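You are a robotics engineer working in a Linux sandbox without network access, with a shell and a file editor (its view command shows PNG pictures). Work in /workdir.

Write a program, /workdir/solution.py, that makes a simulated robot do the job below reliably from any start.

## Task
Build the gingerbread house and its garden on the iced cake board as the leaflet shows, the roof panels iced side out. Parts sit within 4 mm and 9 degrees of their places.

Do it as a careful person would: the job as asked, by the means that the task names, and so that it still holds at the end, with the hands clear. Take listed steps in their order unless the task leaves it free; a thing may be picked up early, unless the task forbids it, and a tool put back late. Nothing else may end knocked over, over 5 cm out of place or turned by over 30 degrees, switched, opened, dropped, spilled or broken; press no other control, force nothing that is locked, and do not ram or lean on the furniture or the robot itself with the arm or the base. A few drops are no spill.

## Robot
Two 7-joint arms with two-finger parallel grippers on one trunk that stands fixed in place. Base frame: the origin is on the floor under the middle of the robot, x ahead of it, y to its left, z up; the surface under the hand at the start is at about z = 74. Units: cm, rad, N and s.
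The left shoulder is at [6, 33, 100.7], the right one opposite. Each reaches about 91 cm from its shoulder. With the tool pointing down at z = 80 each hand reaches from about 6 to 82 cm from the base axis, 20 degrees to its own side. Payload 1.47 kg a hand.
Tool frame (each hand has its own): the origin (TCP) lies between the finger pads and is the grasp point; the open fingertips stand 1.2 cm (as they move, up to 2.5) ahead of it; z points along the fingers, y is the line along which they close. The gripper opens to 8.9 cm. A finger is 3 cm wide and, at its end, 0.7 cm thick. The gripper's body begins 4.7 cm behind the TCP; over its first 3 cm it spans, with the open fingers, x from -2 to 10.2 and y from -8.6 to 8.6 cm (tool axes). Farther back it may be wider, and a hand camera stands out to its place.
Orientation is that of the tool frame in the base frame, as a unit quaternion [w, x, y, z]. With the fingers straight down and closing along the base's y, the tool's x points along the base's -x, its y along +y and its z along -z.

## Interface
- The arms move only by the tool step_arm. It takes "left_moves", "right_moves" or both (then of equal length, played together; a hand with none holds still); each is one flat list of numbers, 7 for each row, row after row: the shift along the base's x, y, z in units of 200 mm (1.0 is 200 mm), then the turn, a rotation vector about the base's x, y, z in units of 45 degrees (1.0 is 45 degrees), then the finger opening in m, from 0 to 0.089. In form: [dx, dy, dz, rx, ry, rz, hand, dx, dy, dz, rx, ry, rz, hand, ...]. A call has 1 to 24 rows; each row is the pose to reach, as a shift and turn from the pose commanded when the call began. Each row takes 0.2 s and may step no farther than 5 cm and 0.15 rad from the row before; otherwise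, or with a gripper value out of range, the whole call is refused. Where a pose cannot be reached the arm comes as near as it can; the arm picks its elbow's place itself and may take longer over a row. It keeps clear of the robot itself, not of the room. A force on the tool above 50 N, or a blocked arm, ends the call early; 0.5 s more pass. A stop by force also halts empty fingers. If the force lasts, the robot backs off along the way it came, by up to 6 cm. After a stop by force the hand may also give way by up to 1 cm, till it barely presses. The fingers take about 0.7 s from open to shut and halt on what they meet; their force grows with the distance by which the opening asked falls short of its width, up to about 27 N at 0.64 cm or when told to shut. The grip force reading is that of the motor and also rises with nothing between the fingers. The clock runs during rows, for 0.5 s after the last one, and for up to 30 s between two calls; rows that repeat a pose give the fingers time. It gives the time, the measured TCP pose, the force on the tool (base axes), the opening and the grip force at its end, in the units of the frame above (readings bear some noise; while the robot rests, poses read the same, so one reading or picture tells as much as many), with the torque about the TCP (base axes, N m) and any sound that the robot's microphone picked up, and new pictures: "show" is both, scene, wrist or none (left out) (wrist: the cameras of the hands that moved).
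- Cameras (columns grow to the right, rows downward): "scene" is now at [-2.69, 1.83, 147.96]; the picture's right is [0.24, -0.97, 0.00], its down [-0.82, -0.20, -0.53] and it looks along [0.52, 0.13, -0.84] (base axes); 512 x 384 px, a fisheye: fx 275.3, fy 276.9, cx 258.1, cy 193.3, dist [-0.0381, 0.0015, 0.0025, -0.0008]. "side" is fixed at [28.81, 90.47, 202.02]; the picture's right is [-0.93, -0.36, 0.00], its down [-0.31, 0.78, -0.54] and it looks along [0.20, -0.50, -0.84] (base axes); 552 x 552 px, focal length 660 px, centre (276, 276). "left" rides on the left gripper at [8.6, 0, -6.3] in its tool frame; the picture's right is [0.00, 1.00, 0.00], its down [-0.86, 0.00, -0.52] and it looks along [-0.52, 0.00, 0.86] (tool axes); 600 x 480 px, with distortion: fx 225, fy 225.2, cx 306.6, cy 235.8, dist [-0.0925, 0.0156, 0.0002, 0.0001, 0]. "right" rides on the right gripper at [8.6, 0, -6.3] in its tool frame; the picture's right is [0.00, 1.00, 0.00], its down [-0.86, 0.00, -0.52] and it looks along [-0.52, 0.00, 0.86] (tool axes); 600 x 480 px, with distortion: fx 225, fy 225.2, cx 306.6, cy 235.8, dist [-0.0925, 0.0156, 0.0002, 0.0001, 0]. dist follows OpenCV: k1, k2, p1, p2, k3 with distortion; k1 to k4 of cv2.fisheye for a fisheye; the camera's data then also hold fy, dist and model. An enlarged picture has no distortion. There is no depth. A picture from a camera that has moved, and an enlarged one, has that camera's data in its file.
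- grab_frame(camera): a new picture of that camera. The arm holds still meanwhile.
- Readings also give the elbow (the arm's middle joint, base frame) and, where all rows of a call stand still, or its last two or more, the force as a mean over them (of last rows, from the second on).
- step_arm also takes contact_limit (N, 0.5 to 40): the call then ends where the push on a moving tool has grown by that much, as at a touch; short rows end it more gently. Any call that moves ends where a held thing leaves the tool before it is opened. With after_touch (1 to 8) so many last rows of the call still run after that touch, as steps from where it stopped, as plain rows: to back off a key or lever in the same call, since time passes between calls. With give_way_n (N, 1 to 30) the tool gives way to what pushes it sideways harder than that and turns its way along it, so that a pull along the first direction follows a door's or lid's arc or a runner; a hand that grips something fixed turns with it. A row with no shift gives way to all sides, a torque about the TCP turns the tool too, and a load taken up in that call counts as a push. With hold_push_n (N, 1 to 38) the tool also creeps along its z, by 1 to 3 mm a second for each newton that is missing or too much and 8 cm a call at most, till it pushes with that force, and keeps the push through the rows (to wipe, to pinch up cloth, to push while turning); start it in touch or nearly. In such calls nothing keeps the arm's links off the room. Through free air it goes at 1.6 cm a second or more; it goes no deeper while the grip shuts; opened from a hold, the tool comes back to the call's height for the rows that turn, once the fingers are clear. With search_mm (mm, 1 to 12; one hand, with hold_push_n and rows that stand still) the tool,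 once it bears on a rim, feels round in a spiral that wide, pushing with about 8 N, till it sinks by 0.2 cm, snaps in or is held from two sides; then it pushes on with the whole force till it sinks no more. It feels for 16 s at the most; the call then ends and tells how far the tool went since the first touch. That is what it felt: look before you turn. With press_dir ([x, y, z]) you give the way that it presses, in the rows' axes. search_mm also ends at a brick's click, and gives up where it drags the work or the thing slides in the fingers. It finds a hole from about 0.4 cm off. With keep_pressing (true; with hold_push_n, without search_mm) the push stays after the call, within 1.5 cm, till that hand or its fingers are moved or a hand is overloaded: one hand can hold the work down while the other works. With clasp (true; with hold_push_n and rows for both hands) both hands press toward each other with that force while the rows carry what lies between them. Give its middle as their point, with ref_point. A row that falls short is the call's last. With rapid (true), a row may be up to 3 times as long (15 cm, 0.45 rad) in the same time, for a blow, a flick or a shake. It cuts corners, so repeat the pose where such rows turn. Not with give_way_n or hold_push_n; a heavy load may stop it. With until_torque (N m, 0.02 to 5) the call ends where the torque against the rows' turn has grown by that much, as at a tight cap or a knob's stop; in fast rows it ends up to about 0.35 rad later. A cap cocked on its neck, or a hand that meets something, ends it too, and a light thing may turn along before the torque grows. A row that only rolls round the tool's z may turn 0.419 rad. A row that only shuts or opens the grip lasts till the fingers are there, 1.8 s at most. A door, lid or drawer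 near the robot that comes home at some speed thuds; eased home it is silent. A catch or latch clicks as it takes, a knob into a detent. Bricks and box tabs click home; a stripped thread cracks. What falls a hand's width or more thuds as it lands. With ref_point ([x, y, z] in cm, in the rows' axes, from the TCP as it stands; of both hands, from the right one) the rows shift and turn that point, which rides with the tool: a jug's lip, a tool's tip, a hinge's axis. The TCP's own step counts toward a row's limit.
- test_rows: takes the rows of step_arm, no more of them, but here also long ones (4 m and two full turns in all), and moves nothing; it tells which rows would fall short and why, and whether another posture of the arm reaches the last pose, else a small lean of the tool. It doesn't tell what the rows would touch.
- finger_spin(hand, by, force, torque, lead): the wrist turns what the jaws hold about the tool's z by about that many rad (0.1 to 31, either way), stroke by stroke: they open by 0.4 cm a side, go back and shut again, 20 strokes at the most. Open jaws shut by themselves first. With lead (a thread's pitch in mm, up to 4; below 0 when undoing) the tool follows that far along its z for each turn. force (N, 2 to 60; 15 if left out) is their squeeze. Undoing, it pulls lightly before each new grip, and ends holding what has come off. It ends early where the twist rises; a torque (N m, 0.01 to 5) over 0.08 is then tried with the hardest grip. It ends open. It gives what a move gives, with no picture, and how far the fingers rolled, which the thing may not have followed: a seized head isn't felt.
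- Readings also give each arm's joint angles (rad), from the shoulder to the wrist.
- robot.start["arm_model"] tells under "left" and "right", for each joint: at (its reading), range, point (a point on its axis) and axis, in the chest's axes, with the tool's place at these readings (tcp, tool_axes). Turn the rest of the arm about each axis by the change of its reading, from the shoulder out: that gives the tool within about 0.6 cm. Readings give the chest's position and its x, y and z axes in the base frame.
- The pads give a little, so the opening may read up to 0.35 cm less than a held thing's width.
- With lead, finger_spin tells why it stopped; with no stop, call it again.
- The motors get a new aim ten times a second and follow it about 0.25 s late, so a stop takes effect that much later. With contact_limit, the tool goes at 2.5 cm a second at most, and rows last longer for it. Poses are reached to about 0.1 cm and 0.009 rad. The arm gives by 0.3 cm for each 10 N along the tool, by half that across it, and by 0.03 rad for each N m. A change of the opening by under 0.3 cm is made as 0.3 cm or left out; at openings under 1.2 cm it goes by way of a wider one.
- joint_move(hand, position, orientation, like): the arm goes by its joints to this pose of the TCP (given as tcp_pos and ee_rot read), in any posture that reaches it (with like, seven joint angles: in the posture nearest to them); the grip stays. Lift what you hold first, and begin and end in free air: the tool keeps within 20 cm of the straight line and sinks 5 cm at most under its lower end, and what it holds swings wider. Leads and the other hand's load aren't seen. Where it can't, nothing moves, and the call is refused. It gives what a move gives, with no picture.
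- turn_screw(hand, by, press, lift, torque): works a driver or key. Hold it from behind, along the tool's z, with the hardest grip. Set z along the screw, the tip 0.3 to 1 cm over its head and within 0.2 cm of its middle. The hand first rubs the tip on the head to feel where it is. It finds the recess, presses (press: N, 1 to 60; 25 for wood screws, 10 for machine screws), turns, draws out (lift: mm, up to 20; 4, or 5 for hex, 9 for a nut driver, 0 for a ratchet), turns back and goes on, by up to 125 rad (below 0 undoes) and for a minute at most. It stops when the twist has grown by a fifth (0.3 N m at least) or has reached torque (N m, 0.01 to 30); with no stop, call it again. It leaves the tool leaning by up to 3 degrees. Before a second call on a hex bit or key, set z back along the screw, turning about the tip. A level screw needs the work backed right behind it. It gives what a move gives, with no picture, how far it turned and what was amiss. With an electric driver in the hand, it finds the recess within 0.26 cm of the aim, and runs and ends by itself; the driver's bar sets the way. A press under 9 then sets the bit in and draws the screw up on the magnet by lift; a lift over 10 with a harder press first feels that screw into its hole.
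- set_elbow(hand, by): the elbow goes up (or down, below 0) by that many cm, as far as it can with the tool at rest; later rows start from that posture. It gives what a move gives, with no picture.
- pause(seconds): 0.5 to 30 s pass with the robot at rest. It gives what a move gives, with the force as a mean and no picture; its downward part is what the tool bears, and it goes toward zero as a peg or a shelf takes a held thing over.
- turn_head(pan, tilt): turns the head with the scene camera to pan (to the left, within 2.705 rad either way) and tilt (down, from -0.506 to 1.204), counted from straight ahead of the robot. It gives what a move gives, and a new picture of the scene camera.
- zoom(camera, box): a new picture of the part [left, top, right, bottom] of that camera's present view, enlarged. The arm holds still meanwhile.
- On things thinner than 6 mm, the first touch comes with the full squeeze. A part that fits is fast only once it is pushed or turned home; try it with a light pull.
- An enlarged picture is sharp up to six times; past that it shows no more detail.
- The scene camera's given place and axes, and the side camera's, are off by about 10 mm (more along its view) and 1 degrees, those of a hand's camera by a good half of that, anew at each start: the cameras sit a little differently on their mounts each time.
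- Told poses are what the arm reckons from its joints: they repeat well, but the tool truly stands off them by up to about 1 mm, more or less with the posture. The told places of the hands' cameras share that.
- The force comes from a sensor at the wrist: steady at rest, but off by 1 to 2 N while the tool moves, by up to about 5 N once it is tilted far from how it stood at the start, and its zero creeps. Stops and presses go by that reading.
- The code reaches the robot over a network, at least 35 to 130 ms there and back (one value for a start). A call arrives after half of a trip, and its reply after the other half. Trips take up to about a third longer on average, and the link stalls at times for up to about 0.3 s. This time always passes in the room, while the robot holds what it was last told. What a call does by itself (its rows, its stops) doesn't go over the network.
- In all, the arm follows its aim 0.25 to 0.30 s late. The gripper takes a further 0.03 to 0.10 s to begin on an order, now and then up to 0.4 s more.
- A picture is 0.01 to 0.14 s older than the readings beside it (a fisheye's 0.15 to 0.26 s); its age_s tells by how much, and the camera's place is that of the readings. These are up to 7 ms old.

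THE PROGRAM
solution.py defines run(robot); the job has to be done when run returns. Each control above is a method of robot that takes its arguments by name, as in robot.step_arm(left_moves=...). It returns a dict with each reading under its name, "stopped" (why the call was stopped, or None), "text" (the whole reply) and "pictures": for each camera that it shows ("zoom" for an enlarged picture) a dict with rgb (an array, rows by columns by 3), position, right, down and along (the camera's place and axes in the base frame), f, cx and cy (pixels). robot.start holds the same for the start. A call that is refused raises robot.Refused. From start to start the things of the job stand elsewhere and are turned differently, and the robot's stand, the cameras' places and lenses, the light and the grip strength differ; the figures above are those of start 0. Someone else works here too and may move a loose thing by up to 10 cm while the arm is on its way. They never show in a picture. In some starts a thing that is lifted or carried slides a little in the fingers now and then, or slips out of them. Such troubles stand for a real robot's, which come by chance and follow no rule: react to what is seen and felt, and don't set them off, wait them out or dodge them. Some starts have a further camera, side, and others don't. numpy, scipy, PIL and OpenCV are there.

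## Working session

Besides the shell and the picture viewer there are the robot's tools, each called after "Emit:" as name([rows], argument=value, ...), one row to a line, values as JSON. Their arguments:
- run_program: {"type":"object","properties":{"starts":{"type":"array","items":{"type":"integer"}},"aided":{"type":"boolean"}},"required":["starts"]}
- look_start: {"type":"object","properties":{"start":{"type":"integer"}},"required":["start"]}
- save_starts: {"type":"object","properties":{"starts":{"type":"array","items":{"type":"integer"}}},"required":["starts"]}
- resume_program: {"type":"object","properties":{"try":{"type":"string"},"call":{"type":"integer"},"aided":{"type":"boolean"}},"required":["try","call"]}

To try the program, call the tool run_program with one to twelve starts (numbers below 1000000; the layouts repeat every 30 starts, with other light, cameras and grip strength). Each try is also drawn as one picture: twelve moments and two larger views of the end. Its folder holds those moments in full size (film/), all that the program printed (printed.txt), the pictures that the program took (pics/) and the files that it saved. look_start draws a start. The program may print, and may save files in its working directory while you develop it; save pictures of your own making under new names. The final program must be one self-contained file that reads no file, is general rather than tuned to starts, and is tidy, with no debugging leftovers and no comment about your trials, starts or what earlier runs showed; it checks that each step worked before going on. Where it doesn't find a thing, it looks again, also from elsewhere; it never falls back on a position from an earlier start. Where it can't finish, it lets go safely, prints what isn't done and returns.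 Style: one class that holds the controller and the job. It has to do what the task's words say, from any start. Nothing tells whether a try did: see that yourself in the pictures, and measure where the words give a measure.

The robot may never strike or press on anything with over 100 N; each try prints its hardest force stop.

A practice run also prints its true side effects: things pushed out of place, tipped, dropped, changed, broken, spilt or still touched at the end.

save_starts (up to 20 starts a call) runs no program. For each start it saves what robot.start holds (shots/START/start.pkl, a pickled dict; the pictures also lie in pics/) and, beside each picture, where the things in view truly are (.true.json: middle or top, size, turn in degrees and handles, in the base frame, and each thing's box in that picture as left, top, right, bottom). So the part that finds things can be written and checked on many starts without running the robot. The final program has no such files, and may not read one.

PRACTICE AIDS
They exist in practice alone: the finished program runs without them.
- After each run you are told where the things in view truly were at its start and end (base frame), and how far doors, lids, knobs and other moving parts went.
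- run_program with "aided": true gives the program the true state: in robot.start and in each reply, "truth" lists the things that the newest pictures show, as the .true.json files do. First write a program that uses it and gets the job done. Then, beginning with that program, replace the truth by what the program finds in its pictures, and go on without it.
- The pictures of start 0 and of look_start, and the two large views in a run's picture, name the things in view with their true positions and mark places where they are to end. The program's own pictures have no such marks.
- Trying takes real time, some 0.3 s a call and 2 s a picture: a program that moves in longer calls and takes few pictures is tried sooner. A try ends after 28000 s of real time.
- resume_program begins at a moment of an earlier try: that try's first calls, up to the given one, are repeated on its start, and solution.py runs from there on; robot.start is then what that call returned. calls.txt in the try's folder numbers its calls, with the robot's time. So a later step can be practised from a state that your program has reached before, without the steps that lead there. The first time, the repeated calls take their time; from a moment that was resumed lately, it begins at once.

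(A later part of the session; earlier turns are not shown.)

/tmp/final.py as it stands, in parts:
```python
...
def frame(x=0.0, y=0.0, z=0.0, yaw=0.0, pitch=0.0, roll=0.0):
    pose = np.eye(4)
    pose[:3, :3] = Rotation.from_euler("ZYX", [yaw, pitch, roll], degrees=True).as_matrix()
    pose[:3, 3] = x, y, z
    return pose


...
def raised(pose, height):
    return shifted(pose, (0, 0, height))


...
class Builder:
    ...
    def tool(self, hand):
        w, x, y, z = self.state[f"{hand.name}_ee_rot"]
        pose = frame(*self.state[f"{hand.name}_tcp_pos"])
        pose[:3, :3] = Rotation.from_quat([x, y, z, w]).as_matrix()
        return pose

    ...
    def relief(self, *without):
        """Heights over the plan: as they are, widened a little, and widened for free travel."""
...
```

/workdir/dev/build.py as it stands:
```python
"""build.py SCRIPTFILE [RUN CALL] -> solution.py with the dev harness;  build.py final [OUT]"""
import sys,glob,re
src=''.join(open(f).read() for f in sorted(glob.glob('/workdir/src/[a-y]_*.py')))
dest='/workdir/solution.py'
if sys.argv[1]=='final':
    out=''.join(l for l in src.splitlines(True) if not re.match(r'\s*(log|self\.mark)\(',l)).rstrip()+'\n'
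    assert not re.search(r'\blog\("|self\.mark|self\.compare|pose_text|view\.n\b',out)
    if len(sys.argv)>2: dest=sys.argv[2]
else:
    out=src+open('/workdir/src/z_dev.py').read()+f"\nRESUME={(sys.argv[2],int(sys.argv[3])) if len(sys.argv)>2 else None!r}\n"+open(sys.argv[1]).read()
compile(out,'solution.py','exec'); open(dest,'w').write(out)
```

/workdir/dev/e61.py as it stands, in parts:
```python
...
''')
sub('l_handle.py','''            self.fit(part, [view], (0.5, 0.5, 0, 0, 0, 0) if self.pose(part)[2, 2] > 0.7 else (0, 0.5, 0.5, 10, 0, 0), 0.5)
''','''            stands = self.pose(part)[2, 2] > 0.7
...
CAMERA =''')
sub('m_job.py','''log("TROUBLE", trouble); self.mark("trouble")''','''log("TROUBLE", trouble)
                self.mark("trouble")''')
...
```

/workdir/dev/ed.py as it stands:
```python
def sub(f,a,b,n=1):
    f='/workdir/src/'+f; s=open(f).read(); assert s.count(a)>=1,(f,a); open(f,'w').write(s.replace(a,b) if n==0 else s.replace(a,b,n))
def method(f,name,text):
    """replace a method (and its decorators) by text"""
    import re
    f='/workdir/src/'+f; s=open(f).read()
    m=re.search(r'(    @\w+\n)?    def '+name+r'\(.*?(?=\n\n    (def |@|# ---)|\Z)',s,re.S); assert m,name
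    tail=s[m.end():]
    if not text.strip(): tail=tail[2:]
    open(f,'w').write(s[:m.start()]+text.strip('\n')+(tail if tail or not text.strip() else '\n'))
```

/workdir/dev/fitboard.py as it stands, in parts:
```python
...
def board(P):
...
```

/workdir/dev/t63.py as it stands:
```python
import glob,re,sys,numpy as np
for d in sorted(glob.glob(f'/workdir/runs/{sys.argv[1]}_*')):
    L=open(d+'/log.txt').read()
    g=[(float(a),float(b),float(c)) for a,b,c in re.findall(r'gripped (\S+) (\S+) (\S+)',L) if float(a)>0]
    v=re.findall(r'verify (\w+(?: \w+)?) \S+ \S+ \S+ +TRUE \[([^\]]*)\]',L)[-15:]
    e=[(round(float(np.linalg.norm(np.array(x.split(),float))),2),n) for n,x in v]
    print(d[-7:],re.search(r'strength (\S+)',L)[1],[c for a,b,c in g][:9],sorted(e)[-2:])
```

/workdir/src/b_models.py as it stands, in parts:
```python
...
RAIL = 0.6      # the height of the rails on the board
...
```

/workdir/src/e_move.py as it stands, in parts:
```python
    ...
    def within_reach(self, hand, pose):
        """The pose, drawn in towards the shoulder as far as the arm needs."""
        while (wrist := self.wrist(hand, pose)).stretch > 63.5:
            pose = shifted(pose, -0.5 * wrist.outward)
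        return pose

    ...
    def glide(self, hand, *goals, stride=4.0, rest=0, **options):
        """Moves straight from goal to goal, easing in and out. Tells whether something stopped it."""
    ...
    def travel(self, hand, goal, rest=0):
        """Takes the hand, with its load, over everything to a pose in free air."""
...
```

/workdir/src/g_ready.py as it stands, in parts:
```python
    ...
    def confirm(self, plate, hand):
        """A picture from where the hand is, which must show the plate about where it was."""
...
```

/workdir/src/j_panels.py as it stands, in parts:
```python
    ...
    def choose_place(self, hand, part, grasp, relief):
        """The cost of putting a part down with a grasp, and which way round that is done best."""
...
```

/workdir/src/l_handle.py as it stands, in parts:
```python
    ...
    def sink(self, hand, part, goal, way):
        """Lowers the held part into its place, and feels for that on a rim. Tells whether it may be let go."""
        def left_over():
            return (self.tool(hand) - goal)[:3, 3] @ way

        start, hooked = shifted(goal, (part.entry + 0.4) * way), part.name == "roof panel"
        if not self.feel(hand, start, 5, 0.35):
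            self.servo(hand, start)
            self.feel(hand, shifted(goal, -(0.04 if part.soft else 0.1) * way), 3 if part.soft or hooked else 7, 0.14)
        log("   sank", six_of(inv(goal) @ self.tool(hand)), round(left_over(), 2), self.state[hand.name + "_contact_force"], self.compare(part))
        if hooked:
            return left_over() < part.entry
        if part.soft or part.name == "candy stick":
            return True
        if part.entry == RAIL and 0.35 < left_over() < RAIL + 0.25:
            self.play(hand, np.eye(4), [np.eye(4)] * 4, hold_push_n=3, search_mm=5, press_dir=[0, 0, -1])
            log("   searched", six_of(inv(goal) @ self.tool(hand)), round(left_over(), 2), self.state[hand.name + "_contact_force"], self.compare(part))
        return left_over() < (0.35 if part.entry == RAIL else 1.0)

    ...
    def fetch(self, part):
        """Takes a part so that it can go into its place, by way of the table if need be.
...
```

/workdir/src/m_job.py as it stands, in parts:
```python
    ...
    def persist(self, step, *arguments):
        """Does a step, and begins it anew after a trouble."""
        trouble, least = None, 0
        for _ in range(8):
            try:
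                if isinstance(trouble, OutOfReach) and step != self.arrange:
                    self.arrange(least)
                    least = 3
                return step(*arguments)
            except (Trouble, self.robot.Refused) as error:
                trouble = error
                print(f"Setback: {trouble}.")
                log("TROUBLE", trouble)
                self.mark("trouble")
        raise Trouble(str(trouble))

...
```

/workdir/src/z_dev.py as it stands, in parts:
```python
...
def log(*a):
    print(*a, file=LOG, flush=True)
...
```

Emit:
run_program(starts=[24,21,22,26,27,29], aided=true)

```text
start 24: the program ran to its end; ended at 1917 s after 767 calls; force stops 0; side effects: none; picture: runs/043_start24/film.png
truly, at the start (base frame, cm): iced cake board middle [50.9, 11.4, 75.0], turned 79.0 degrees; gingerbread wall middle [57.8, 51.6, 78.2], turned -91.0 degrees; gingerbread gable middle [75.7, 45.0, 80.9], turned -91.0 degrees; gingerbread roof panel middle [63.7, 45.1, 79.2], turned -91.0 degrees; tree foot middle [67.4, -19.3, 77.5], turned -87.0 degrees; tree top middle [72.9, -19.1, 78.8], turned -87.0 degrees; gingerbread man middle [61.9, -19.6, 78.1], turned -87.0 degrees; gingerbread fence middle [56.4, -19.4, 76.6], turned -87.0 degrees; gingerbread wall middle [57.7, 38.8, 78.2], turned -91.0 degrees; gingerbread gable middle [81.2, 44.9, 80.9], turned -91.0 degrees; gingerbread roof panel middle [69.5, 45.1, 79.2], turned -91.0 degrees; tree foot middle [67.9, -29.3, 77.5], turned -87.0 degrees; tree top middle [73.4, -29.1, 78.8], turned -87.0 degrees; gingerbread man middle [62.4, -29.6, 78.1], turned -87.0 degrees; gingerbread fence middle [56.9, -30.3, 76.6], turned -87.0 degrees; candy stick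 middle [72.1, 34.6, 76.3], turned -1.0 degrees
truly, at the end (base frame, cm): iced cake board middle [50.4, 11.2, 75.0], turned 79.0 degrees; gingerbread wall middle [45.1, 7.6, 78.6], turned 168.0 degrees; gingerbread gable middle [42.5, 12.7, 81.3], turned 78.0 degrees; gingerbread roof panel middle [45.3, 8.8, 84.4], turned -12.0 degrees; tree foot middle [43.9, 1.3, 77.9], turned -11.0 degrees; tree top middle [43.9, 1.3, 79.2], turned -101.0 degrees; gingerbread man middle [53.5, 3.5, 78.5], turned -102.0 degrees; gingerbread fence middle [57.7, 0.4, 77.0], turned -101.0 degrees; gingerbread wall middle [46.9, 16.4, 78.6], turned 169.0 degrees; gingerbread gable middle [49.5, 11.2, 81.3], turned 79.0 degrees; gingerbread roof panel middle [46.8, 15.1, 84.4], turned 168.0 degrees; tree foot middle [48.2, 22.9, 77.9], turned -11.0 degrees; tree top middle [48.3, 22.9, 79.2], turned -101.0 degrees; gingerbread man middle [56.3, 17.2, 78.5], turned -101.0 degrees; gingerbread fence middle [61.3, 18.3, 77.0], turned -101.0 degrees; candy stick middle [46.1, 12.0, 87.8], turned -12.0 degrees
Setback: the gable did not go into its place.
Setback: the tree top has slipped out of the fingers.
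Setback: the tree top has slipped out of the fingers.
Setback: the tree top did not come between the fingers.
Setback: the tree top has slipped out of the fingers.
Setback: the fence did not go into its place.
The house and its garden are built.

start 21: the program ran to its end; ended at 1635 s after 675 calls; force stops 0; side effects: none; picture: runs/043_start21/film.png
truly, at the start (base frame, cm): iced cake board middle [65.3, 20.7, 75.0], turned 1.0 degrees; gingerbread wall middle [57.0, 65.8, 78.2], turned -111.0 degrees; gingerbread gable middle [71.5, 53.3, 80.9], turned -111.0 degrees; gingerbread roof panel middle [60.3, 57.6, 79.2], turned -111.0 degrees; tree foot middle [64.4, -5.4, 77.5], turned -89.0 degrees; tree top middle [69.9, -5.3, 78.8], turned -89.0 degrees; gingerbread man middle [58.9, -5.5, 78.1], turned -89.0 degrees; gingerbread fence middle [53.4, -5.1, 76.6], turned -89.0 degrees; gingerbread wall middle [52.4, 53.8, 78.2], turned -111.0 degrees; gingerbread gable middle [76.6, 51.3, 80.9], turned -111.0 degrees; gingerbread roof panel middle [65.7, 55.5, 79.2], turned -111.0 degrees; tree foot middle [64.6, -15.4, 77.5], turned -89.0 degrees; tree top middle [70.1, -15.3, 78.8], turned -89.0 degrees; gingerbread man middle [59.1, -15.5, 78.1], turned -89.0 degrees; gingerbread fence middle [53.6, -16.1, 76.6], turned -89.0 degrees; candy stick middle [64.5, 44.9, 76.3], turned -21.0 degrees
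truly, at the end (base frame, cm): iced cake board middle [65.2, 20.2, 75.0], turned -1.0 degrees; gingerbread wall middle [60.8, 24.7, 78.6], turned 89.0 degrees; gingerbread gable middle [65.4, 28.2, 81.3], turned 179.0 degrees; gingerbread roof panel middle [62.0, 24.9, 84.4], turned -91.0 degrees; tree foot middle [54.2, 24.9, 77.9], turned -91.0 degrees; tree top middle [54.2, 24.9, 79.2], turned 180.0 degrees; gingerbread man middle [58.2, 15.8, 78.5], turned -1.0 degrees; gingerbread fence middle [56.0, 11.2, 77.0], turned 179.0 degrees; gingerbread wall middle [69.8, 24.6, 78.6], turned 89.0 degrees; gingerbread gable middle [65.2, 21.0, 81.3], turned 179.0 degrees; gingerbread roof panel middle [68.5, 24.5, 84.4], turned 89.0 degrees; tree foot middle [76.2, 24.6, 77.9], turned -91.0 degrees; tree top middle [76.2, 24.6, 79.2], turned -1.0 degrees; gingerbread man middle [72.2, 15.7, 78.5], turned -1.0 degrees; gingerbread fence middle [74.4, 10.9, 77.0], turned -1.0 degrees; candy stick middle [65.3, 24.8, 87.8], turned -91.0 degrees
The house and its garden are built.

start 22: the program ran to its end; ended at 1717 s after 689 calls; force stops 0; side effects: none; picture: runs/043_start22/film.png
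truly, at the start (base frame, cm): iced cake board middle [66.6, 6.5, 75.0], turned -92.0 degrees; gingerbread wall middle [51.7, 46.0, 78.2], turned -91.0 degrees; gingerbread gable middle [69.5, 39.2, 80.9], turned -91.0 degrees; gingerbread roof panel middle [57.5, 39.5, 79.2], turned -91.0 degrees; tree foot middle [70.5, -20.3, 77.5], turned -92.0 degrees; tree top middle [76.0, -20.6, 78.8], turned -92.0 degrees; gingerbread man middle [65.0, -20.1, 78.1], turned -92.0 degrees; gingerbread fence middle [59.5, -19.4, 76.6], turned -92.0 degrees; gingerbread wall middle [51.4, 33.2, 78.2], turned -91.0 degrees; gingerbread gable middle [75.0, 39.1, 80.9], turned -91.0 degrees; gingerbread roof panel middle [63.3, 39.4, 79.2], turned -91.0 degrees; tree foot middle [70.1, -30.3, 77.5], turned -92.0 degrees; tree top middle [75.6, -30.6, 78.8], turned -92.0 degrees; gingerbread man middle [64.6, -30.1, 78.1], turned -92.0 degrees; gingerbread fence middle [59.1, -30.4, 76.6], turned -92.0 degrees; candy stick middle [65.8, 28.9, 76.3], turned -1.0 degrees
truly, at the end (base frame, cm): iced cake board middle [66.1, 6.5, 75.0], turned -92.0 degrees; gingerbread wall middle [70.8, 10.9, 78.6], turned 178.0 degrees; gingerbread gable middle [74.4, 6.2, 81.3], turned -92.0 degrees; gingerbread roof panel middle [70.9, 9.6, 84.4], turned 178.0 degrees; tree foot middle [71.0, 17.4, 77.9], turned -2.0 degrees; tree top middle [71.0, 17.4, 79.2], turned -92.0 degrees; gingerbread man middle [61.8, 13.7, 78.5], turned -92.0 degrees; gingerbread fence middle [57.3, 16.1, 77.0], turned -92.0 degrees; gingerbread wall middle [70.5, 1.9, 78.6], turned 178.0 degrees; gingerbread gable middle [67.0, 6.5, 81.3], turned -92.0 degrees; gingerbread roof panel middle [70.5, 3.1,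 84.4], turned -2.0 degrees; tree foot middle [70.2, -4.6, 77.9], turned -2.0 degrees; tree top middle [70.2, -4.5, 79.2], turned -92.0 degrees; gingerbread man middle [61.3, -0.2, 78.5], turned -92.0 degrees; gingerbread fence middle [56.5, -2.3, 77.0], turned -92.0 degrees; candy stick middle [70.7, 6.4, 87.8], turned -2.0 degrees
Setback: the wall did not go into its place.
Setback: the gable did not go into its place.
The house and its garden are built.

start 26: the program ran to its end; ended at 1573 s after 639 calls; force stops 0; side effects: none; picture: runs/043_start26/film.png
truly, at the start (base frame, cm): iced cake board middle [60.3, 9.1, 75.0], turned -19.0 degrees; gingerbread wall middle [41.4, 47.5, 78.2], turned -92.0 degrees; gingerbread gable middle [59.2, 40.6, 80.9], turned -92.0 degrees; gingerbread roof panel middle [47.2, 41.0, 79.2], turned -92.0 degrees; tree foot middle [71.0, -16.0, 77.5], turned -90.0 degrees; tree top middle [76.5, -16.0, 78.8], turned -90.0 degrees; gingerbread man middle [65.5, -16.0, 78.1], turned -90.0 degrees; gingerbread fence middle [60.0, -15.5, 76.6], turned -90.0 degrees; gingerbread wall middle [41.1, 34.7, 78.2], turned -92.0 degrees; gingerbread gable middle [64.7, 40.5, 80.9], turned -92.0 degrees; gingerbread roof panel middle [53.0, 40.8, 79.2], turned -92.0 degrees; tree foot middle [71.0, -26.0, 77.5], turned -90.0 degrees; tree top middle [76.5, -26.0, 78.8], turned -90.0 degrees; gingerbread man middle [65.5, -26.0, 78.1], turned -90.0 degrees; gingerbread fence middle [60.0, -26.5, 76.6], turned -90.0 degrees; candy stick middle [55.4, 30.3, 76.3], turned -2.0 degrees
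truly, at the end (base frame, cm): iced cake board middle [59.7, 9.4, 75.0], turned -18.0 degrees; gingerbread wall middle [56.8, 15.1, 78.6], turned 72.0 degrees; gingerbread gable middle [62.2, 17.2, 81.3], turned 162.0 degrees; gingerbread roof panel middle [57.9, 14.6, 84.4], turned -108.0 degrees; tree foot middle [50.6, 17.1, 77.9], turned -108.0 degrees; tree top middle [50.5, 17.1, 79.2], turned -19.0 degrees; gingerbread man middle [51.6, 7.3, 78.5], turned -18.0 degrees; gingerbread fence middle [48.1, 3.5, 77.0], turned 162.0 degrees; gingerbread wall middle [65.4, 12.3, 78.6], turned 72.0 degrees; gingerbread gable middle [60.0, 10.3, 81.3], turned 162.0 degrees; gingerbread roof panel middle [64.2, 12.7, 84.4], turned 72.0 degrees; tree foot middle [71.5, 10.2, 77.9], turned -108.0 degrees; tree top middle [71.6, 10.2, 79.2], turned 161.0 degrees; gingerbread man middle [64.8, 3.0, 78.5], turned -18.0 degrees; gingerbread fence middle [65.5, -2.3, 77.0], turned 161.0 degrees; candy stick middle [61.1, 13.7, 87.8], turned 72.0 degrees
The house and its garden are built.

start 27: the program ran to its end; ended at 1669 s after 685 calls; force stops 0; side effects: none; picture: runs/043_start27/film.png
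truly, at the start (base frame, cm): iced cake board middle [65.0, 4.4, 75.0], turned -94.0 degrees; gingerbread wall middle [51.1, 41.0, 78.2], turned -86.0 degrees; gingerbread gable middle [69.5, 35.9, 80.9], turned -86.0 degrees; gingerbread roof panel middle [57.5, 35.1, 79.2], turned -86.0 degrees; tree foot middle [71.0, -21.0, 77.5], turned -90.0 degrees; tree top middle [76.5, -21.0, 78.8], turned -90.0 degrees; gingerbread man middle [65.5, -21.0, 78.1], turned -90.0 degrees; gingerbread fence middle [60.0, -20.5, 76.6], turned -90.0 degrees; gingerbread wall middle [52.0, 28.2, 78.2], turned -86.0 degrees; gingerbread gable middle [75.0, 36.3, 80.9], turned -86.0 degrees; gingerbread roof panel middle [63.3, 35.5, 79.2], turned -86.0 degrees; tree foot middle [71.0, -31.0, 77.5], turned -90.0 degrees; tree top middle [76.5, -31.0, 78.8], turned -90.0 degrees; gingerbread man middle [65.5, -31.0, 78.1], turned -90.0 degrees; gingerbread fence middle [60.0, -31.5, 76.6], turned -90.0 degrees; candy stick middle [66.7, 25.3, 76.3], turned 4.0 degrees
truly, at the end (base frame, cm): iced cake board middle [64.5, 4.4, 75.0], turned -93.0 degrees; gingerbread wall middle [69.1, 8.6, 78.6], turned -3.0 degrees; gingerbread gable middle [72.5, 3.9, 81.3], turned -93.0 degrees; gingerbread roof panel middle [69.1, 7.4, 84.4], turned 177.0 degrees; tree foot middle [69.5, 15.1, 77.9], turned -3.0 degrees; tree top middle [69.4, 15.2, 79.2], turned -93.0 degrees; gingerbread man middle [60.3, 11.6, 78.5], turned -93.0 degrees; gingerbread fence middle [55.8, 14.1, 77.0], turned -93.0 degrees; gingerbread wall middle [68.7, -0.4, 78.6], turned 177.0 degrees; gingerbread gable middle [65.3, 4.3, 81.3], turned 87.0 degrees; gingerbread roof panel middle [68.6, 0.9, 84.4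], turned -3.0 degrees; tree foot middle [68.4, -6.8, 77.9], turned -3.0 degrees; tree top middle [68.5, -6.7, 79.2], turned -93.0 degrees; gingerbread man middle [59.6, -2.4, 78.5], turned -93.0 degrees; gingerbread fence middle [54.8, -4.3, 77.0], turned -93.0 degrees; candy stick middle [68.9, 4.1, 87.8], turned -3.0 degrees
Setback: the orange gumdrop has slipped out of the fingers.
The house and its garden are built.

start 29: the program ran to its end; ended at 1664 s after 664 calls; force stops 0; side effects: none; picture: runs/043_start29/film.png
truly, at the start (base frame, cm): iced cake board middle [66.7, 10.8, 75.0], turned -4.0 degrees; gingerbread wall middle [43.7, 48.1, 78.2], turned -80.0 degrees; gingerbread gable middle [62.5, 45.0, 80.9], turned -80.0 degrees; gingerbread roof panel middle [50.7, 42.9, 79.2], turned -80.0 degrees; tree foot middle [71.0, -16.0, 77.5], turned -90.0 degrees; tree top middle [76.5, -16.0, 78.8], turned -90.0 degrees; gingerbread man middle [65.5, -16.0, 78.1], turned -90.0 degrees; gingerbread fence middle [60.0, -15.5, 76.6], turned -90.0 degrees; gingerbread wall middle [45.9, 35.5, 78.2], turned -80.0 degrees; gingerbread gable middle [67.9, 45.9, 80.9], turned -80.0 degrees; gingerbread roof panel middle [56.4, 43.9, 79.2], turned -80.0 degrees; tree foot middle [71.0, -26.0, 77.5], turned -90.0 degrees; tree top middle [76.5, -26.0, 78.8], turned -90.0 degrees; gingerbread man middle [65.5, -26.0, 78.1], turned -90.0 degrees; gingerbread fence middle [60.0, -26.5, 76.6], turned -90.0 degrees; candy stick middle [60.9, 34.1, 76.3], turned 10.0 degrees
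truly, at the end (base frame, cm): iced cake board middle [66.3, 10.4, 75.0], turned -3.0 degrees; gingerbread wall middle [62.0, 15.1, 78.6], turned -93.0 degrees; gingerbread gable middle [66.7, 18.5, 81.3], turned -4.0 degrees; gingerbread roof panel middle [63.3, 15.1, 84.4], turned -93.0 degrees; tree foot middle [55.6, 15.5, 77.9], turned -93.0 degrees; tree top middle [55.6, 15.5, 79.2], turned 177.0 degrees; gingerbread man middle [59.0, 6.3, 78.5], turned -3.0 degrees; gingerbread fence middle [56.6, 1.7, 77.0], turned -3.0 degrees; gingerbread wall middle [71.0, 14.6, 78.6], turned -93.0 degrees; gingerbread gable middle [66.3, 11.3, 81.3], turned 177.0 degrees; gingerbread roof panel middle [69.8, 14.6, 84.4], turned 87.0 degrees; tree foot middle [77.5, 14.3, 77.9], turned -93.0 degrees; tree top middle [77.4, 14.2, 79.2], turned -3.0 degrees; gingerbread man middle [73.0, 5.5, 78.5], turned -3.0 degrees; gingerbread fence middle [74.9, 0.7, 77.0], turned -3.0 degrees; candy stick middle [66.5, 14.8, 87.8], turned -93.0 degrees
Setback: the wall did not go into its place.
Setback: the tree top did not go into its place.
The house and its garden are built.
```

```bash
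cd /workdir; for s in 24 22 29; do echo "=== $s"; grep -n -B6 -A16 "did not go into" runs/043_start$s/log.txt | grep -v "fit board\|servo" | cut -c1-200; done; cd dev; python t63.py 043
```

```text
=== 24
90-   #132 stopped: stopped in row 16 (left hand): the force on the tool changed by as much as was asked; the 
91-   sank [ 0.    0.01 -2.96  0.04 -0.41  0.1 ] 2.96 [-0.3, 0.2, -0.4]  true-belief [-0.06 -0.04  0.04] yaw -0.1 tilt 1
92-   #136 stopped: stopped in row 15 (left hand): the force on the tool changed by as much as was asked; the 
93-   stood at 0.439901343925996 1.6  true-belief [-0.12  0.01 -0.44] yaw -0.2 tilt 0
94:TROUBLE the gable did not go into its place
95-== #139 t=354 cpu=51 real=428 trouble
96-   fit gable v[142, 145, 147] reach 0.5 support 0.95 moved [-0.13 -0.01 -0.06 -0.21 -0.02 -0.06]  true-belief [0.13 0.04 0.06] yaw -0.1 tilt 0
97-   expected 0.95 0.89
98-   misplacement [ -0.33 -24.26  -1.4 ] 10.9
99-   plan 0.1 left [62.16  4.87 74.  ] ypr [90.1  -0.02 -0.21] [ 0.   0.  10.6] ypr [180.   0. 180.]
100-   fit gable v[150] reach 0.3 support 0.99 moved [-0.02  0.01 -0.    0.    0.   -0.04]  true-belief [ 0.15  0.02 -0.  ] yaw -0.1 tilt 0
101-   coverage 0.88  true-belief [ 0.15  0.02 -0.  ] yaw -0.1 tilt 0
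103-   gripped 0 0.65 27.3
104-   hover 0.65 27.8  true-belief [ 0.13 -0.04  0.06] yaw -0.1 tilt 0
107-   sank [ 0.07 -0.05  0.03  0.23 -0.1   0.13] -0.03 [0.0, 0.8, 0.7]  true-belief [ 0.14 -0.04  0.03] yaw -0.1 tilt 0
109-   fit gable v[168] reach 0.5 support 0.93 moved [-0.11 -0.07 -0.06  0.01  0.5  -0.18]  TRUE [-0.13 -0.08 -0.  ] true-belief [ 0.15 -0.04  0.06] yaw -0.1 tilt 0
110-   verify gable 0.93 0.98 False  TRUE [-0.13 -0.08 -0.  ] true-belief [ 0.15 -0.04  0.06] yaw -0.1 tilt 0
--
475-   #644 stopped: stopped in row 8 (right hand): the force on the tool changed by as much as was asked; the 
476-   sank [ 0.08  0.   -0.64 -0.02  0.48 -0.31] 0.64 [-0.8, -1.5, -0.3]  true-belief [-0.02  0.05 -0.39] yaw -0.5 tilt 5
477-   searched [-0.08 -0.13 -0.68 -0.61  0.38 -0.94] 0.65 [-0.3, 0.0, 2.9]  true-belief [ 0.05 -0.01 -0.4 ] yaw -0.0 tilt 5
478-   #649 stopped: stopped in row 13 (right hand): the force on the tool changed by as much as was asked; the
479-   stood at 0.6000273663387645 1.1  true-belief [-0.02  0.01 -0.35] yaw 0.1 tilt 4
480:TROUBLE the fence did not go into its place
481-== #652 t=1613 cpu=189 real=2074 trouble
482-   fit fence v[654, 656, 659] reach 0.5 support 0.94 moved [-0.1   0.07 -0.1   0.22 -0.15 -0.1 ]  true-belief [ 0.09 -0.05  0.05] yaw 0.2 tilt 0
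483-   expected 0.94 0.82
484-   misplacement [-13.12  -9.55  -1.39] 19.4
485-   plan 1.2 right [64.09  1.04 74.01] ypr [-120.15   -0.15    0.22] [0.  0.  3.9] ypr [180. -12. 180.]
486-   fit fence v[662] reach 0.3 support 0.97 moved [-0.04  0.02 -0.   -0.   -0.    0.04]  true-belief [ 0.12 -0.07 -0.06] yaw 0.1 tilt 0
487-   coverage 0.86  true-belief [ 0.12 -0.07 -0.06] yaw 0.1 tilt 0
489-   gripped 0 0.6 28.0
490-   hover 0.6 27.6  true-belief [0.15 0.06 0.01] yaw -0.2 tilt 0
493-   sank [ 0.05 -0.01 -0.    0.31 -0.12 -0.02] 0.01 [-0.1, -0.8, 0.9]  true-belief [0.1  0.07 0.04] yaw -0.3 tilt 0
495-   fit fence v[679] reach 0.5 support 0.92 moved [-0.07 -0.01 -0.04  0.29 -0.17  0.04]  TRUE [ 0.05 -0.11 -0.05] true-belief [-0.01 -0.01 -0.01] yaw -0.3 tilt 0
496-   verify fence 0.92 0.86 False  TRUE [ 0.05 -0.11 -0.05] true-belief [-0.01 -0.01 -0.01] yaw -0.3 tilt 0
=== 22
86-   #149 stopped: stopped in row 9 (left hand): the force on the tool changed by as much as was asked; the c
87-   sank [ 0.05  0.03 -0.37 -0.01 -0.34  0.01] 0.37 [-0.5, 0.6, -0.3]  true-belief [ 0.16 -0.02 -0.37] yaw 0.2 tilt 0
88-   searched [-0.14  0.12 -0.43 -0.11  0.35  0.12] 0.43 [5.9, 2.5, 2.0]  true-belief [ 0.19 -0.01 -0.33] yaw 0.3 tilt 1
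89-   #151 MOVED wall 0 [ 0.11 -0.3   0.  ]
90-   #154 stopped: stopped in row 15 (left hand): the force on the tool changed by as much as was asked; the 
91-   stood at 0.3999869029649119 1.5  true-belief [ 0.15 -0.05 -0.4 ] yaw -0.2 tilt 0
92:TROUBLE the wall did not go into its place
93-== #157 t=424 cpu=55 real=490 trouble
94-   fit wall v[159, 161, 164] reach 0.5 support 0.91 moved [ 0.05  0.09 -0.03  0.17  0.18  0.42]  true-belief [ 0.08 -0.13  0.03] yaw -0.6 tilt 0
95-   expected 0.91 0.87
96-   misplacement [12.9  11.56 -1.38] 47.8
97-   plan 0.3 left [68.06 12.87 74.02] ypr [-134.4     0.18    0.17] [0.  0.  5.7] ypr [180.   0. 180.]
98-   fit wall v[167] reach 0.3 support 0.97 moved [-0.07 -0.05 -0.   -0.    0.   -0.48]  true-belief [ 0.15 -0.08 -0.02] yaw -0.1 tilt 0
99-   coverage 0.87  true-belief [ 0.15 -0.08 -0.02] yaw -0.1 tilt 0
101-   gripped 0 0.62 27.4
102-   hover 0.62 27.1  true-belief [ 0.15 -0.03 -0.02] yaw -0.1 tilt 0
105-   sank [ 0.04  0.06 -0.01 -0.11  0.23  0.01] 0.01 [-0.5, 0.6, 1.5]  true-belief [ 0.07 -0.05 -0.01] yaw -0.3 tilt 0
107-   fit wall v[183] reach 0.5 support 0.96 moved [ 0.   -0.   -0.12 -0.28 -0.45 -0.09]  TRUE [-0.04  0.14 -0.  ] true-belief [-0.   -0.    0.12] yaw -0.1 tilt 0
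108-   verify wall 0.96 0.87 False  TRUE [-0.04  0.14 -0.  ] true-belief [-0.   -0.    0.12] yaw -0.1 tilt 0
--
119-   #201 stopped: stopped in row 8 (left hand): the force on the tool changed by as much as was asked; the c
120-   sank [-0.02  0.11 -2.05  0.08 -0.24  0.06] 2.05 [-0.5, 0.8, -0.2]  true-belief [ 0.09 -0.05 -2.05] yaw -0.2 tilt 0
121-   #205 stopped: stopped in row 3 (left hand): the force on the tool changed by as much as was asked; the c
122-   stood at 2.079853655002097 1.5  true-belief [ 0.06 -0.05 -2.08] yaw -0.1 tilt 0
123:TROUBLE the gable did not go into its place
124-== #208 t=547 cpu=65 real=635 trouble
125-   fit gable v[210, 212, 216] reach 0.5 support 0.97 moved [ 0.02  0.02 -0.04  0.08 -0.   -0.01]  true-belief [ 0.03 -0.08  0.04] yaw -0.1 tilt 0
126-   expected 0.97 0.88
127-   misplacement [-9.44 11.58 -1.4 ] 2.8
128-   plan 0.6 left [70.09 14.93 74.  ] ypr [-89.93  -0.     0.08] [ 0.   0.  10.6] ypr [ -0.   0. 180.]
129-   fit gable v[219] reach 0.3 support 0.98 moved [ 0.07  0.05 -0.   -0.    0.   -0.09]  true-belief [-0.03 -0.13 -0.  ] yaw 0.0 tilt 0
130-   coverage 0.83  true-belief [-0.03 -0.13 -0.  ] yaw 0.0 tilt 0
132-   gripped 0 0.59 26.6
133-   hover 0.59 27.7  true-belief [-0.02  0.06 -0.01] yaw -0.1 tilt 1
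136-   sank [ 0.02  0.03 -0.01  0.41  0.07  0.26] 0.01 [-0.6, 0.9, 1.5]  true-belief [ 0.02 -0.01 -0.01] yaw 0.0 tilt 0
138-   fit gable v[238] reach 0.5 support 0.93 moved [ 0.09  0.09 -0.06 -0.04 -0.34  0.03]  TRUE [ 0.07  0.11 -0.  ] true-belief [-0.03 -0.09  0.06] yaw -0.3 tilt 0
139-   verify gable 0.92 0.93 False  TRUE [ 0.07  0.11 -0.  ] true-belief [-0.03 -0.09  0.06] yaw -0.3 tilt 0
=== 29
76-   #138 stopped: stopped in row 7 (left hand): the force on the tool changed by as much as was asked; the c
77-   sank [ 0.03  0.03 -0.72 -0.01 -0.32  0.07] 0.72 [0.0, 1.6, 0.7]  true-belief [-0.06  0.02 -0.62] yaw 0.5 tilt 1
78-   #139 stopped: stopped in row 4 (left hand): it sank and bears again, or is held from two sides; the comm
79-   searched [-0.02  0.13 -0.65  0.14 -0.81 -0.17] 0.65 [0.6, 0.3, 0.8]  true-belief [-0.07  0.   -0.65] yaw 0.2 tilt 0
80-   #143 stopped: stopped in row 13 (left hand): the force on the tool changed by as much as was asked; the 
81-   stood at 0.71005965613314 1.1  true-belief [-0.08  0.07 -0.61] yaw -0.4 tilt 1
82:TROUBLE the wall did not go into its place
83-== #146 t=426 cpu=55 real=501 trouble
84-   fit wall v[149, 152, 154] reach 0.5 support 0.82 moved [-0.09 -0.03  0.02  0.26  0.1  -0.01]  true-belief [-0.02  0.02 -0.02] yaw -0.4 tilt 0
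85-   expected 0.82 0.83
86-   misplacement [15.61  0.75 -1.38] 18.8
87-   plan 0.0 left [46.   19.08 74.02] ypr [-74.65   0.1    0.26] [0.  0.  5.7] ypr [ -0.   0. 180.]
88-   fit wall v[156] reach 0.3 support 0.94 moved [ 0.04 -0.01 -0.   -0.   -0.   -0.19]  true-belief [-0.06  0.02 -0.02] yaw -0.2 tilt 0
89-   coverage 0.86  true-belief [-0.06  0.02 -0.02] yaw -0.2 tilt 0
91-   gripped 0 0.59 25.9
92-   hover 0.59 25.8  true-belief [-0.09  0.07 -0.01] yaw 0.5 tilt 0
95-   sank [ 0.01  0.01 -0.03  0.32 -0.17  0.01] 0.03 [-0.4, 0.0, 3.3]  true-belief [-0.05  0.07 -0.03] yaw 0.4 tilt 0
97-   fit wall v[173] reach 0.5 support 0.98 moved [-0.12  0.01 -0.09 -0.06  0.75  0.08]  TRUE [ 0.06 -0.03 -0.  ] true-belief [ 0.12 -0.07  0.09] yaw 0.3 tilt 0
98-   verify wall 0.98 0.85 False  TRUE [ 0.06 -0.03 -0.  ] true-belief [ 0.12 -0.07  0.09] yaw 0.3 tilt 0
--
262-   #358 stopped: stopped in row 11 (right hand): the force on the tool changed by as much as was asked; the
263-   sank [ 0.5  -0.09 -2.38 -0.01  0.29  0.19] 2.43 [0.1, -1.4, 0.8]  true-belief [-0.07 -0.01 -0.01] yaw 0.5 tilt 0
264-   #362 stopped: stopped in row 18 (right hand): the force on the tool changed by as much as was asked; the
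265-   stood at 0.010049601824960064 1.1  true-belief [-0.11 -0.    0.01] yaw 0.3 tilt 0
266:TROUBLE the tree top did not go into its place
267-== #365 t=940 cpu=98 real=1143 trouble
268-   fit tree top v[369, 372, 375] reach 0.5 support 0.72 moved [-0.01  0.07  0.09  0.44 -0.24 -0.18]  true-belief [-0.08 -0.02 -0.07] yaw 0.5 tilt 0
269-   expected 0.72 0.87
270-   misplacement [-2.25 14.97 -1.31] 2.8
271-   plan 1.3 right [38.   18.95 74.09] ypr [179.5   -0.24   0.44] [0.  0.  7.8] ypr [180. -12. 180.]
272-   fit tree top v[381] reach 0.3 support 0.98 moved [-0.11  0.07 -0.   -0.    0.    0.86]  true-belief [ 0.03 -0.09 -0.07] yaw -0.4 tilt 0
273-   coverage 0.92  true-belief [ 0.03 -0.09 -0.07] yaw -0.4 tilt 0
275-   gripped 0 0.63 27.0
276-   hover 0.63 27.3  true-belief [ 0.06 -0.   -0.11] yaw -0.1 tilt 0
279-   sank [ 0.01  0.01 -0.1   0.48  0.05 -0.22] 0.1 [0.0, -1.1, 3.3]  true-belief [ 0.02 -0.   -0.08] yaw -0.0 tilt 0
281-   fit tree top v[398] reach 0.5 support 1.00 moved [-0.14  0.01 -0.04 -0.03  1.74  0.3 ]  TRUE [0.15 0.04 0.03] true-belief [0.02 0.01 0.07] yaw -0.0 tilt 0
282-   verify tree top 1.0 0.7 False  TRUE [0.15 0.04 0.03] true-belief [0.02 0.01 0.07] yaw -0.0 tilt 0
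start21 23.1 [8.2, 9.5, 7.2, 5.7, 4.9, 5.6, 6.2] [(0.17, 'fence'), (0.18, 'fence')]
start22 19.1 [5.7, 5.1, 5.4, 6.5, 7.6] [(0.19, 'roof panel'), (0.21, 'gable')]
start24 22.1 [7.3, 5.4, 6.7, 6.7, 6.4] [(0.23, 'tree top'), (0.26, 'roof panel')]
start26 19.7 [4.1, 5.7, 4.1, 4.5, 4.5, 4.9] [(0.16, 'fence'), (0.17, 'man')]
start27 21.1 [5.4, 5.5, 4.0, 4.5, 5.2, 5.2, 5.2, 4.8, 5.6] [(0.18, 'tree top'), (0.22, 'roof panel')]
start29 20.8 [7.2, 7.5, 7.3, 7.4, 8.7, 7.4] [(0.12, 'roof panel'), (0.17, 'tree top')]
```

```bash
cd /workdir; awk '/put tree foot/{c++} c>=2' runs/043_start24/log.txt | sed -n '1,120p' | grep -v "fit board\|servo" | cut -c1-220
```

```text
== #318 t=783 cpu=93 real=916 put tree foot
   plan 2.7 right [ 72.95 -19.03  75.  ] ypr [-87.28   0.     0.  ] [0.  0.  7.8] ypr [180. -12. 180.]
   fit garden rack v[321] reach 0.6 support 0.82 moved [-0.01  0.04 -0.15  0.24 -0.01  0.  ] 
   coverage 0.92  true-belief [ 0.07 -0.09  0.02] yaw 0.3 tilt 0
   gripped 0 0.6 27.7
   hover 0.6 27.4  true-belief [-0.01  0.02  0.01] yaw 0.4 tilt 0
   sank [ 0.07  0.02 -0.03 -0.02 -0.1  -0.11] 0.04 [-0.5, -0.5, 1.7]  true-belief [ 0.07  0.06 -0.02] yaw 0.5 tilt 0
   fit tree top v[340] reach 0.5 support 1.00 moved [ 0.   -0.08 -0.01  0.1  -0.06 -0.54]  TRUE [-0.04 -0.13  0.03] true-belief [-0.03  0.03  0.04] yaw 1.2 tilt 0
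   verify tree top 1.0 0.78 False  TRUE [-0.04 -0.13  0.03] true-belief [-0.03  0.03  0.04] yaw 1.2 tilt 0
   misplacement [-0.   -0.09 -0.01] 0.5
== #340 t=830 cpu=95 real=978 put tree top
   plan 1.5 right [ 73.46 -29.01  75.  ] ypr [-87.28   0.     0.  ] [0.  0.  7.8] ypr [180.   0. 180.]
   fit garden rack v[343] reach 0.6 support 0.72 moved [-0.01 -0.03 -0.14  0.19 -0.05  0.06] 
   coverage 0.93  true-belief [ 0.1  -0.04  0.02] yaw 0.2 tilt 0
   gripped 0 0.67 27.8
   #349 stopped: stopped in row 21 (right hand): the held thing left the tool; the commanded pose is now th
   #349 text: heard: thud
TROUBLE the tree top has slipped out of the fingers
== #350 t=853 cpu=97 real=1008 trouble
   fit tree top v[354, 356, 358] reach 0.5 support 0.06 moved [ 0.05 -0.05  0.01 -0.09  0.12 -0.99]  true-belief [-2.47 -0.61 -1.99] yaw -59.8 tilt 68
   expected 0.06 0.44
   fit tree top v[354, 356, 358] reach 0.6 support 0.71 moved [-0.02 -0.08  0.04 -1.31  1.26 -2.98]  true-belief [-0.06  0.13 -0.04] yaw -1.0 tilt 68
   located 1.96 0.71 [ 70.91 -23.68  75.31] ypr [33.   -1.17 68.33]
   fit tree top v[354, 356, 358] reach 0.6 support 0.14 moved [-0.08 -0.1   0.11 -1.54 -1.39 -1.04]  true-belief [-0.28  0.14 -1.35] yaw 36.9 tilt 68
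   located 1.79 0.14 [ 72.34 -28.84  77.71] ypr [175.12  -7.55 114.52]
   fit tree top v[354, 356, 358] reach 0.6 support 0.09 moved [ 0.    0.41 -0.27  2.66  1.88  3.69]  true-belief [ 0.03 -0.27  0.16] yaw 35.2 tilt 68
   located 1.69 0.09 [ 72.65 -23.57  74.28] ypr [-3.17  4.4  46.13]
   misplacement [-40.11 -36.46  -1.95] 68.3
   ferry 62.2 right 6.2 [0.   2.56 2.5 ] ypr [ -90.  -60. -180.] [ 61.27 -49.73  74.35] ypr [165.  -0.  90.]
   fit tree top v[360] reach 0.3 support 0.71 moved [ 0.03 -0.    0.08 -0.   -0.32 -0.  ]  true-belief [-0.07  0.06 -0.15] yaw -0.7 tilt 68
   coverage 0.96  true-belief [-0.07  0.06 -0.15] yaw -0.7 tilt 68
   gripped 0 4.2 26.1
   #366 stopped: stopped in row 17 (right hand): the held thing left the tool; the commanded pose is now th
TROUBLE the tree top has slipped out of the fingers
== #367 t=900 cpu=105 real=1075 trouble
   fit tree top v[371, 373, 375] reach 0.6 support 0.62 moved [-0.06  0.03  0.04  0.13  0.78  3.22]  true-belief [-0.05  0.09 -0.01] yaw 0.3 tilt 100
   located 1.97 0.62 [ 67.76 -31.78  76.59] ypr [ 67.74  -3.61 100.4 ]
   fit tree top v[371, 373, 375] reach 0.6 support 0.14 moved [-0.03  0.22 -0.19  2.74  2.48 -3.94]  true-belief [ 0.34  0.33 -0.67] yaw -32.5 tilt 100
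   located 1.78 0.14 [ 74.06 -32.45  74.93] ypr [-79.55  -6.2   76.68]
   fit tree top v[371, 373, 375] reach 0.6 support 0.13 moved [ 0.    0.3   0.08  5.   -1.06  2.58]  true-belief [-0.3   0.08 -1.24] yaw 31.0 tilt 100
   located 1.75 0.13 [ 72.5  -35.33  75.43] ypr [-142.97    5.07   79.41]
   misplacement [-47.15 -35.86  -2.3 ] 100.4
   ferry 61.8 right 6.2 [0.   2.56 2.7 ] ypr [ 90. -60.  -0.] [ 61.27 -49.73  74.35] ypr [165.  -0.  90.]
   fit tree top v[377] reach 0.3 support 0.72 moved [-0.03  0.    0.06 -0.   -0.09 -0.  ]  true-belief [-0.02 -0.03 -0.05] yaw 0.3 tilt 100
   coverage 0.95  true-belief [-0.02 -0.03 -0.05] yaw 0.3 tilt 100
   gripped 0 4.15 26.9
   #388 stopped: stopped in row 13 (right hand): the force on the tool changed by as much as was asked; the
   set down 0.1309093256696343  true-belief [-0.08 -0.08 -0.14] yaw -0.9 tilt 90
   fit tree top v[394, 396, 399] reach 0.5 support 0.71 moved [ 0.02 -0.1   0.02 -0.21 -1.18  0.39]  true-belief [ 0.06  0.03 -0.14] yaw 0.2 tilt 90
   expected 0.71 0.91
   misplacement [-62.35 -30.11  -4.08] 89.8
   ferry 3.0 right 6.2 [0.   2.49 3.24] ypr [ 90.  45. 180.] [ 40. -25.  74.] ypr [15.  0. -0.]
   fit tree top v[402] reach 0.3 support 0.77 moved [ 0.06 -0.    0.03  0.    0.07 -0.  ]  true-belief [ 0.   -0.08 -0.17] yaw 0.1 tilt 90
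   coverage 0.94  true-belief [ 0.   -0.08 -0.17] yaw 0.1 tilt 90
   missed [-0.04 -0.03  0.02  0.19 -0.29 -0.16] 0.0 20.8
TROUBLE the tree top did not come between the fingers
== #410 t=1008 cpu=123 real=1224 trouble
   fit tree top v[413, 415, 417] reach 0.5 support 0.00 moved [ 0.  0.  0. -0. -0.  0.]  true-belief [ 7.43 -0.12 -2.21] yaw -4.9 tilt 90
   expected 0.0 0.0
   fit tree top v[413, 415, 417] reach 0.6 support 0.70 moved [ 0.03 -0.04  0.05 -1.27 -0.86  5.48]  true-belief [ 0.03 -0.03 -0.09] yaw -0.4 tilt 90
   located 1.94 0.7 [ 53.18 -49.54  74.26] ypr [-20.58   0.37 -89.81]
   fit tree top v[413, 415, 417] reach 0.6 support 0.12 moved [-0.24  0.13 -0.13 -0.93  1.17  1.89]  true-belief [-0.4  -0.1  -1.18] yaw -32.1 tilt 90
   located 1.51 0.12 [ 53.63 -43.63  74.05] ypr [-168.92    6.1   -87.73]
   fit tree top v[413, 415, 417] reach 0.6 support 0.10 moved [ 0.05 -0.07  0.    0.38  1.1   1.45]  true-belief [ 0.31  0.13 -1.21] yaw 31.7 tilt 90
   located 1.67 0.1 [ 56.7  -44.77  74.66] ypr [127.3    5.64 -94.37]
   fit tree top v[413, 415, 417] reach 0.6 support 0.00 moved [ 0.  0.  0. -0. -0.  0.]  true-belief [ 7.43 -0.12 -2.21] yaw -4.9 tilt 90
   located 0.0 0.0 [ 61.2  -49.66  74.37] ypr [163.89  -0.39  89.8 ]
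   misplacement [-63.7  -22.38  -4.08] 89.8
   ferry 3.0 right 6.2 [ 0.   -2.49  3.24] ypr [-90.  45. 180.] [ 40. -25.  74.] ypr [-165.    0.    0.]
   fit tree top v[419] reach 0.3 support 0.77 moved [-0.06  0.    0.03 -0.    0.52 -0.  ]  true-belief [ 0.06  0.08 -0.12] yaw 0.1 tilt 90
   coverage 0.94  true-belief [ 0.06  0.08 -0.12] yaw 0.1 tilt 90
   gripped 0 4.13 27.1
   #429 stopped: stopped in row 13 (right hand): the force on the tool changed by as much as was asked; the
   set down 0.09729578657101001  true-belief [-0.01  0.14 -0.08] yaw -0.1 tilt 0
   fit tree top v[434, 437, 439] reach 0.5 support 0.82 moved [-0.12  0.1   0.02  0.23 -0.24  0.2 ]  true-belief [0.06 0.03 0.01] yaw -0.2 tilt 0
   expected 0.82 0.85
   misplacement [-45.05  -4.53  -1.38] 64.2
   plan 0.1 right [ 40.14 -25.07  74.02] ypr [-164.8    -0.24    0.23] [0.  0.  7.8] ypr [180.   0. 180.]
   fit tree top v[442] reach 0.3 support 1.00 moved [ 0.07  0.02 -0.   -0.   -0.   -0.04]  true-belief [-0.01  0.02  0.01] yaw -0.2 tilt 0
   coverage 0.91  true-belief [-0.01  0.02  0.01] yaw -0.2 tilt 0
   gripped 0 0.67 27.9
   #448 stopped: stopped in row 17 (right hand): the held thing left the tool; the commanded pose is now th
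   #448 text: heard: thud
TROUBLE the tree top has slipped out of the fingers
== #449 t=1115 cpu=136 real=1360 trouble
   fit tree top v[454, 457, 460] reach 0.6 support 0.71 moved [-0.02  0.06  0.17 -0.55  0.04 -0.05]  true-belief [0.02 0.03 0.04] yaw -0.6 tilt 0
   located 1.96 0.71 [ 40.38 -21.95  73.99] ypr [-160.37   -0.22   -0.41]
   fit tree top v[454, 457, 460] reach 0.6 support 0.16 moved [ 0.21 -0.04  0.19  0.7  -3.09  1.72]  true-belief [-0.28  0.05 -1.08] yaw -5.2 tilt 0
   located 1.68 0.16 [ 41.79 -21.5   80.07] ypr [  24.22   27.1  -176.5 ]
   fit tree top v[454, 457, 460] reach 0.6 support 0.15 moved [-0.41 -0.35  0.27 -5.94  6.65  6.6 ]  true-belief [ 0.4  -0.01 -1.02] yaw -8.8 tilt 0
   located 1.68 0.15 [ 38.95 -22.85  80.01] ypr [  27.82  -28.93 -178.85]
   misplacement [-41.97  -4.21  -1.39] 59.7
   plan 0.4 right [ 40.38 -21.95  74.01] ypr [-160.37   -0.22   -0.41] [0.  0.  7.8] ypr [180.   0. 180.]
   fit tree top v[463] reach 0.3 support 1.00 moved [ 0.09 -0.02 -0.    0.   -0.   -1.56]  true-belief [-0.07  0.04  0.01] yaw 0.9 tilt 0
   coverage 0.88  true-belief [-0.07  0.04  0.01] yaw 0.9 tilt 0
   gripped 0 0.65 27.6
   hover 0.65 28.0  true-belief [-0.04  0.04  0.  ] yaw -0.3 tilt 0
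   sank [ 0.05  0.08 -0.    0.09  0.07  0.04] 0.0 [-1.5, -0.9, 1.1]  true-belief [-0.03  0.01  0.02] yaw -0.3 tilt 0
   fit tree top v[482] reach 0.5 support 1.00 moved [-0.03 -0.1  -0.01  0.02  0.57 -0.41]  TRUE [ 0.05 -0.01  0.03] true-belief [0.08 0.02 0.04] yaw 0.1 tilt 0
   verify tree top 1.0 0.84 False  TRUE [ 0.05 -0.01  0.03] true-belief [0.08 0.02 0.04] yaw 0.1 tilt 0
   misplacement [ 0.   -0.1  -0.01] 0.7
== #482 t=1199 cpu=145 real=1485 put tree top
   fit yellow gumdrop v[485, 488] reach 0.45 support 0.46 moved [ 0.03  0.22  0.   -0.    0.   -0.  ] 
   fit yellow gumdrop v[485, 488] reach 0.45 support 0.74 moved [ 0.01  0.27  0.26 23.77 -1.92 -0.  ] 
   fit yellow gumdrop v[485, 488] reach 0.45 support 0.37 moved [-0.    0.14 -0.01  6.11 -0.    0.  ] 
   fit yellow gumdrop v[485, 488] reach 0.45 support 0.31 moved [ -0.    -0.22   0.06 -17.41  -0.     0.  ] 
```

```bash
cd /workdir/dev; python - <<'E'
from ed import *
sub('l_handle.py','''        if part.entry == RAIL and 0.35 < left_over() < RAIL + 0.25:
''','''        rim = max(RAIL, part.entry / 2)     # crossing slots only meet half way down
        if max(0.35, rim - 0.5) < left_over() < rim + 0.25:
''')
sub('m_job.py','for _ in range(8):','for _ in range(12):')
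E
cat > s7.py <<'E'
def script(b):
    part=next(p for p in b.parts if not p.done); plan=b.fetch(part); hand=plan.hand
    cost,place=b.choose_place(hand,part,inv(part.local),b.relief())
    up=np.array([0.,0,1])
    for off in [(0.25,0),(0,0.2),(-0.25,0),(0,-0.2),(0.38,0),(0.2,0.2),(0,0.33),(-0.2,-0.2)]:
        goal=b.board.local@place@inv(part.local)
        b.travel(hand,b.within_reach(hand,raised(goal,part.entry+3.5)),rest=2); b.confirm(b.board,hand)
        goal=b.board.local@place@frame(*off)@inv(part.local)
        log('OFFSET',off,b.sink(hand,part,goal,up))
        b.glide(hand,raised(b.tool(hand),1.5),b.within_reach(hand,raised(b.tool(hand),part.entry+3)),stride=1.0)
E
cd ..; grep "^==" runs/043_start21/log.txt | head -14; 
```

```text
== #43 t=133 cpu=42 real=194 surveyed
== #127 t=343 cpu=60 real=433 arranged
== #147 t=385 cpu=63 real=481 put wall
== #168 t=434 cpu=66 real=540 put wall
== #189 t=485 cpu=69 real=608 put gable
== #209 t=537 cpu=72 real=670 put gable
== #235 t=595 cpu=80 real=741 put roof panel
== #262 t=657 cpu=87 real=809 put roof panel
== #286 t=708 cpu=94 real=863 put candy stick
== #309 t=759 cpu=97 real=930 put tree foot
== #329 t=798 cpu=100 real=983 put tree foot
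== #350 t=845 cpu=102 real=1062 put tree top
== #371 t=892 cpu=105 real=1150 put tree top
== #402 t=969 cpu=114 real=1258 put yellow gumdrop
```

```bash
cd /workdir; python dev/build.py dev/s7.py 043_start21 168
```

```text
(no output)
```

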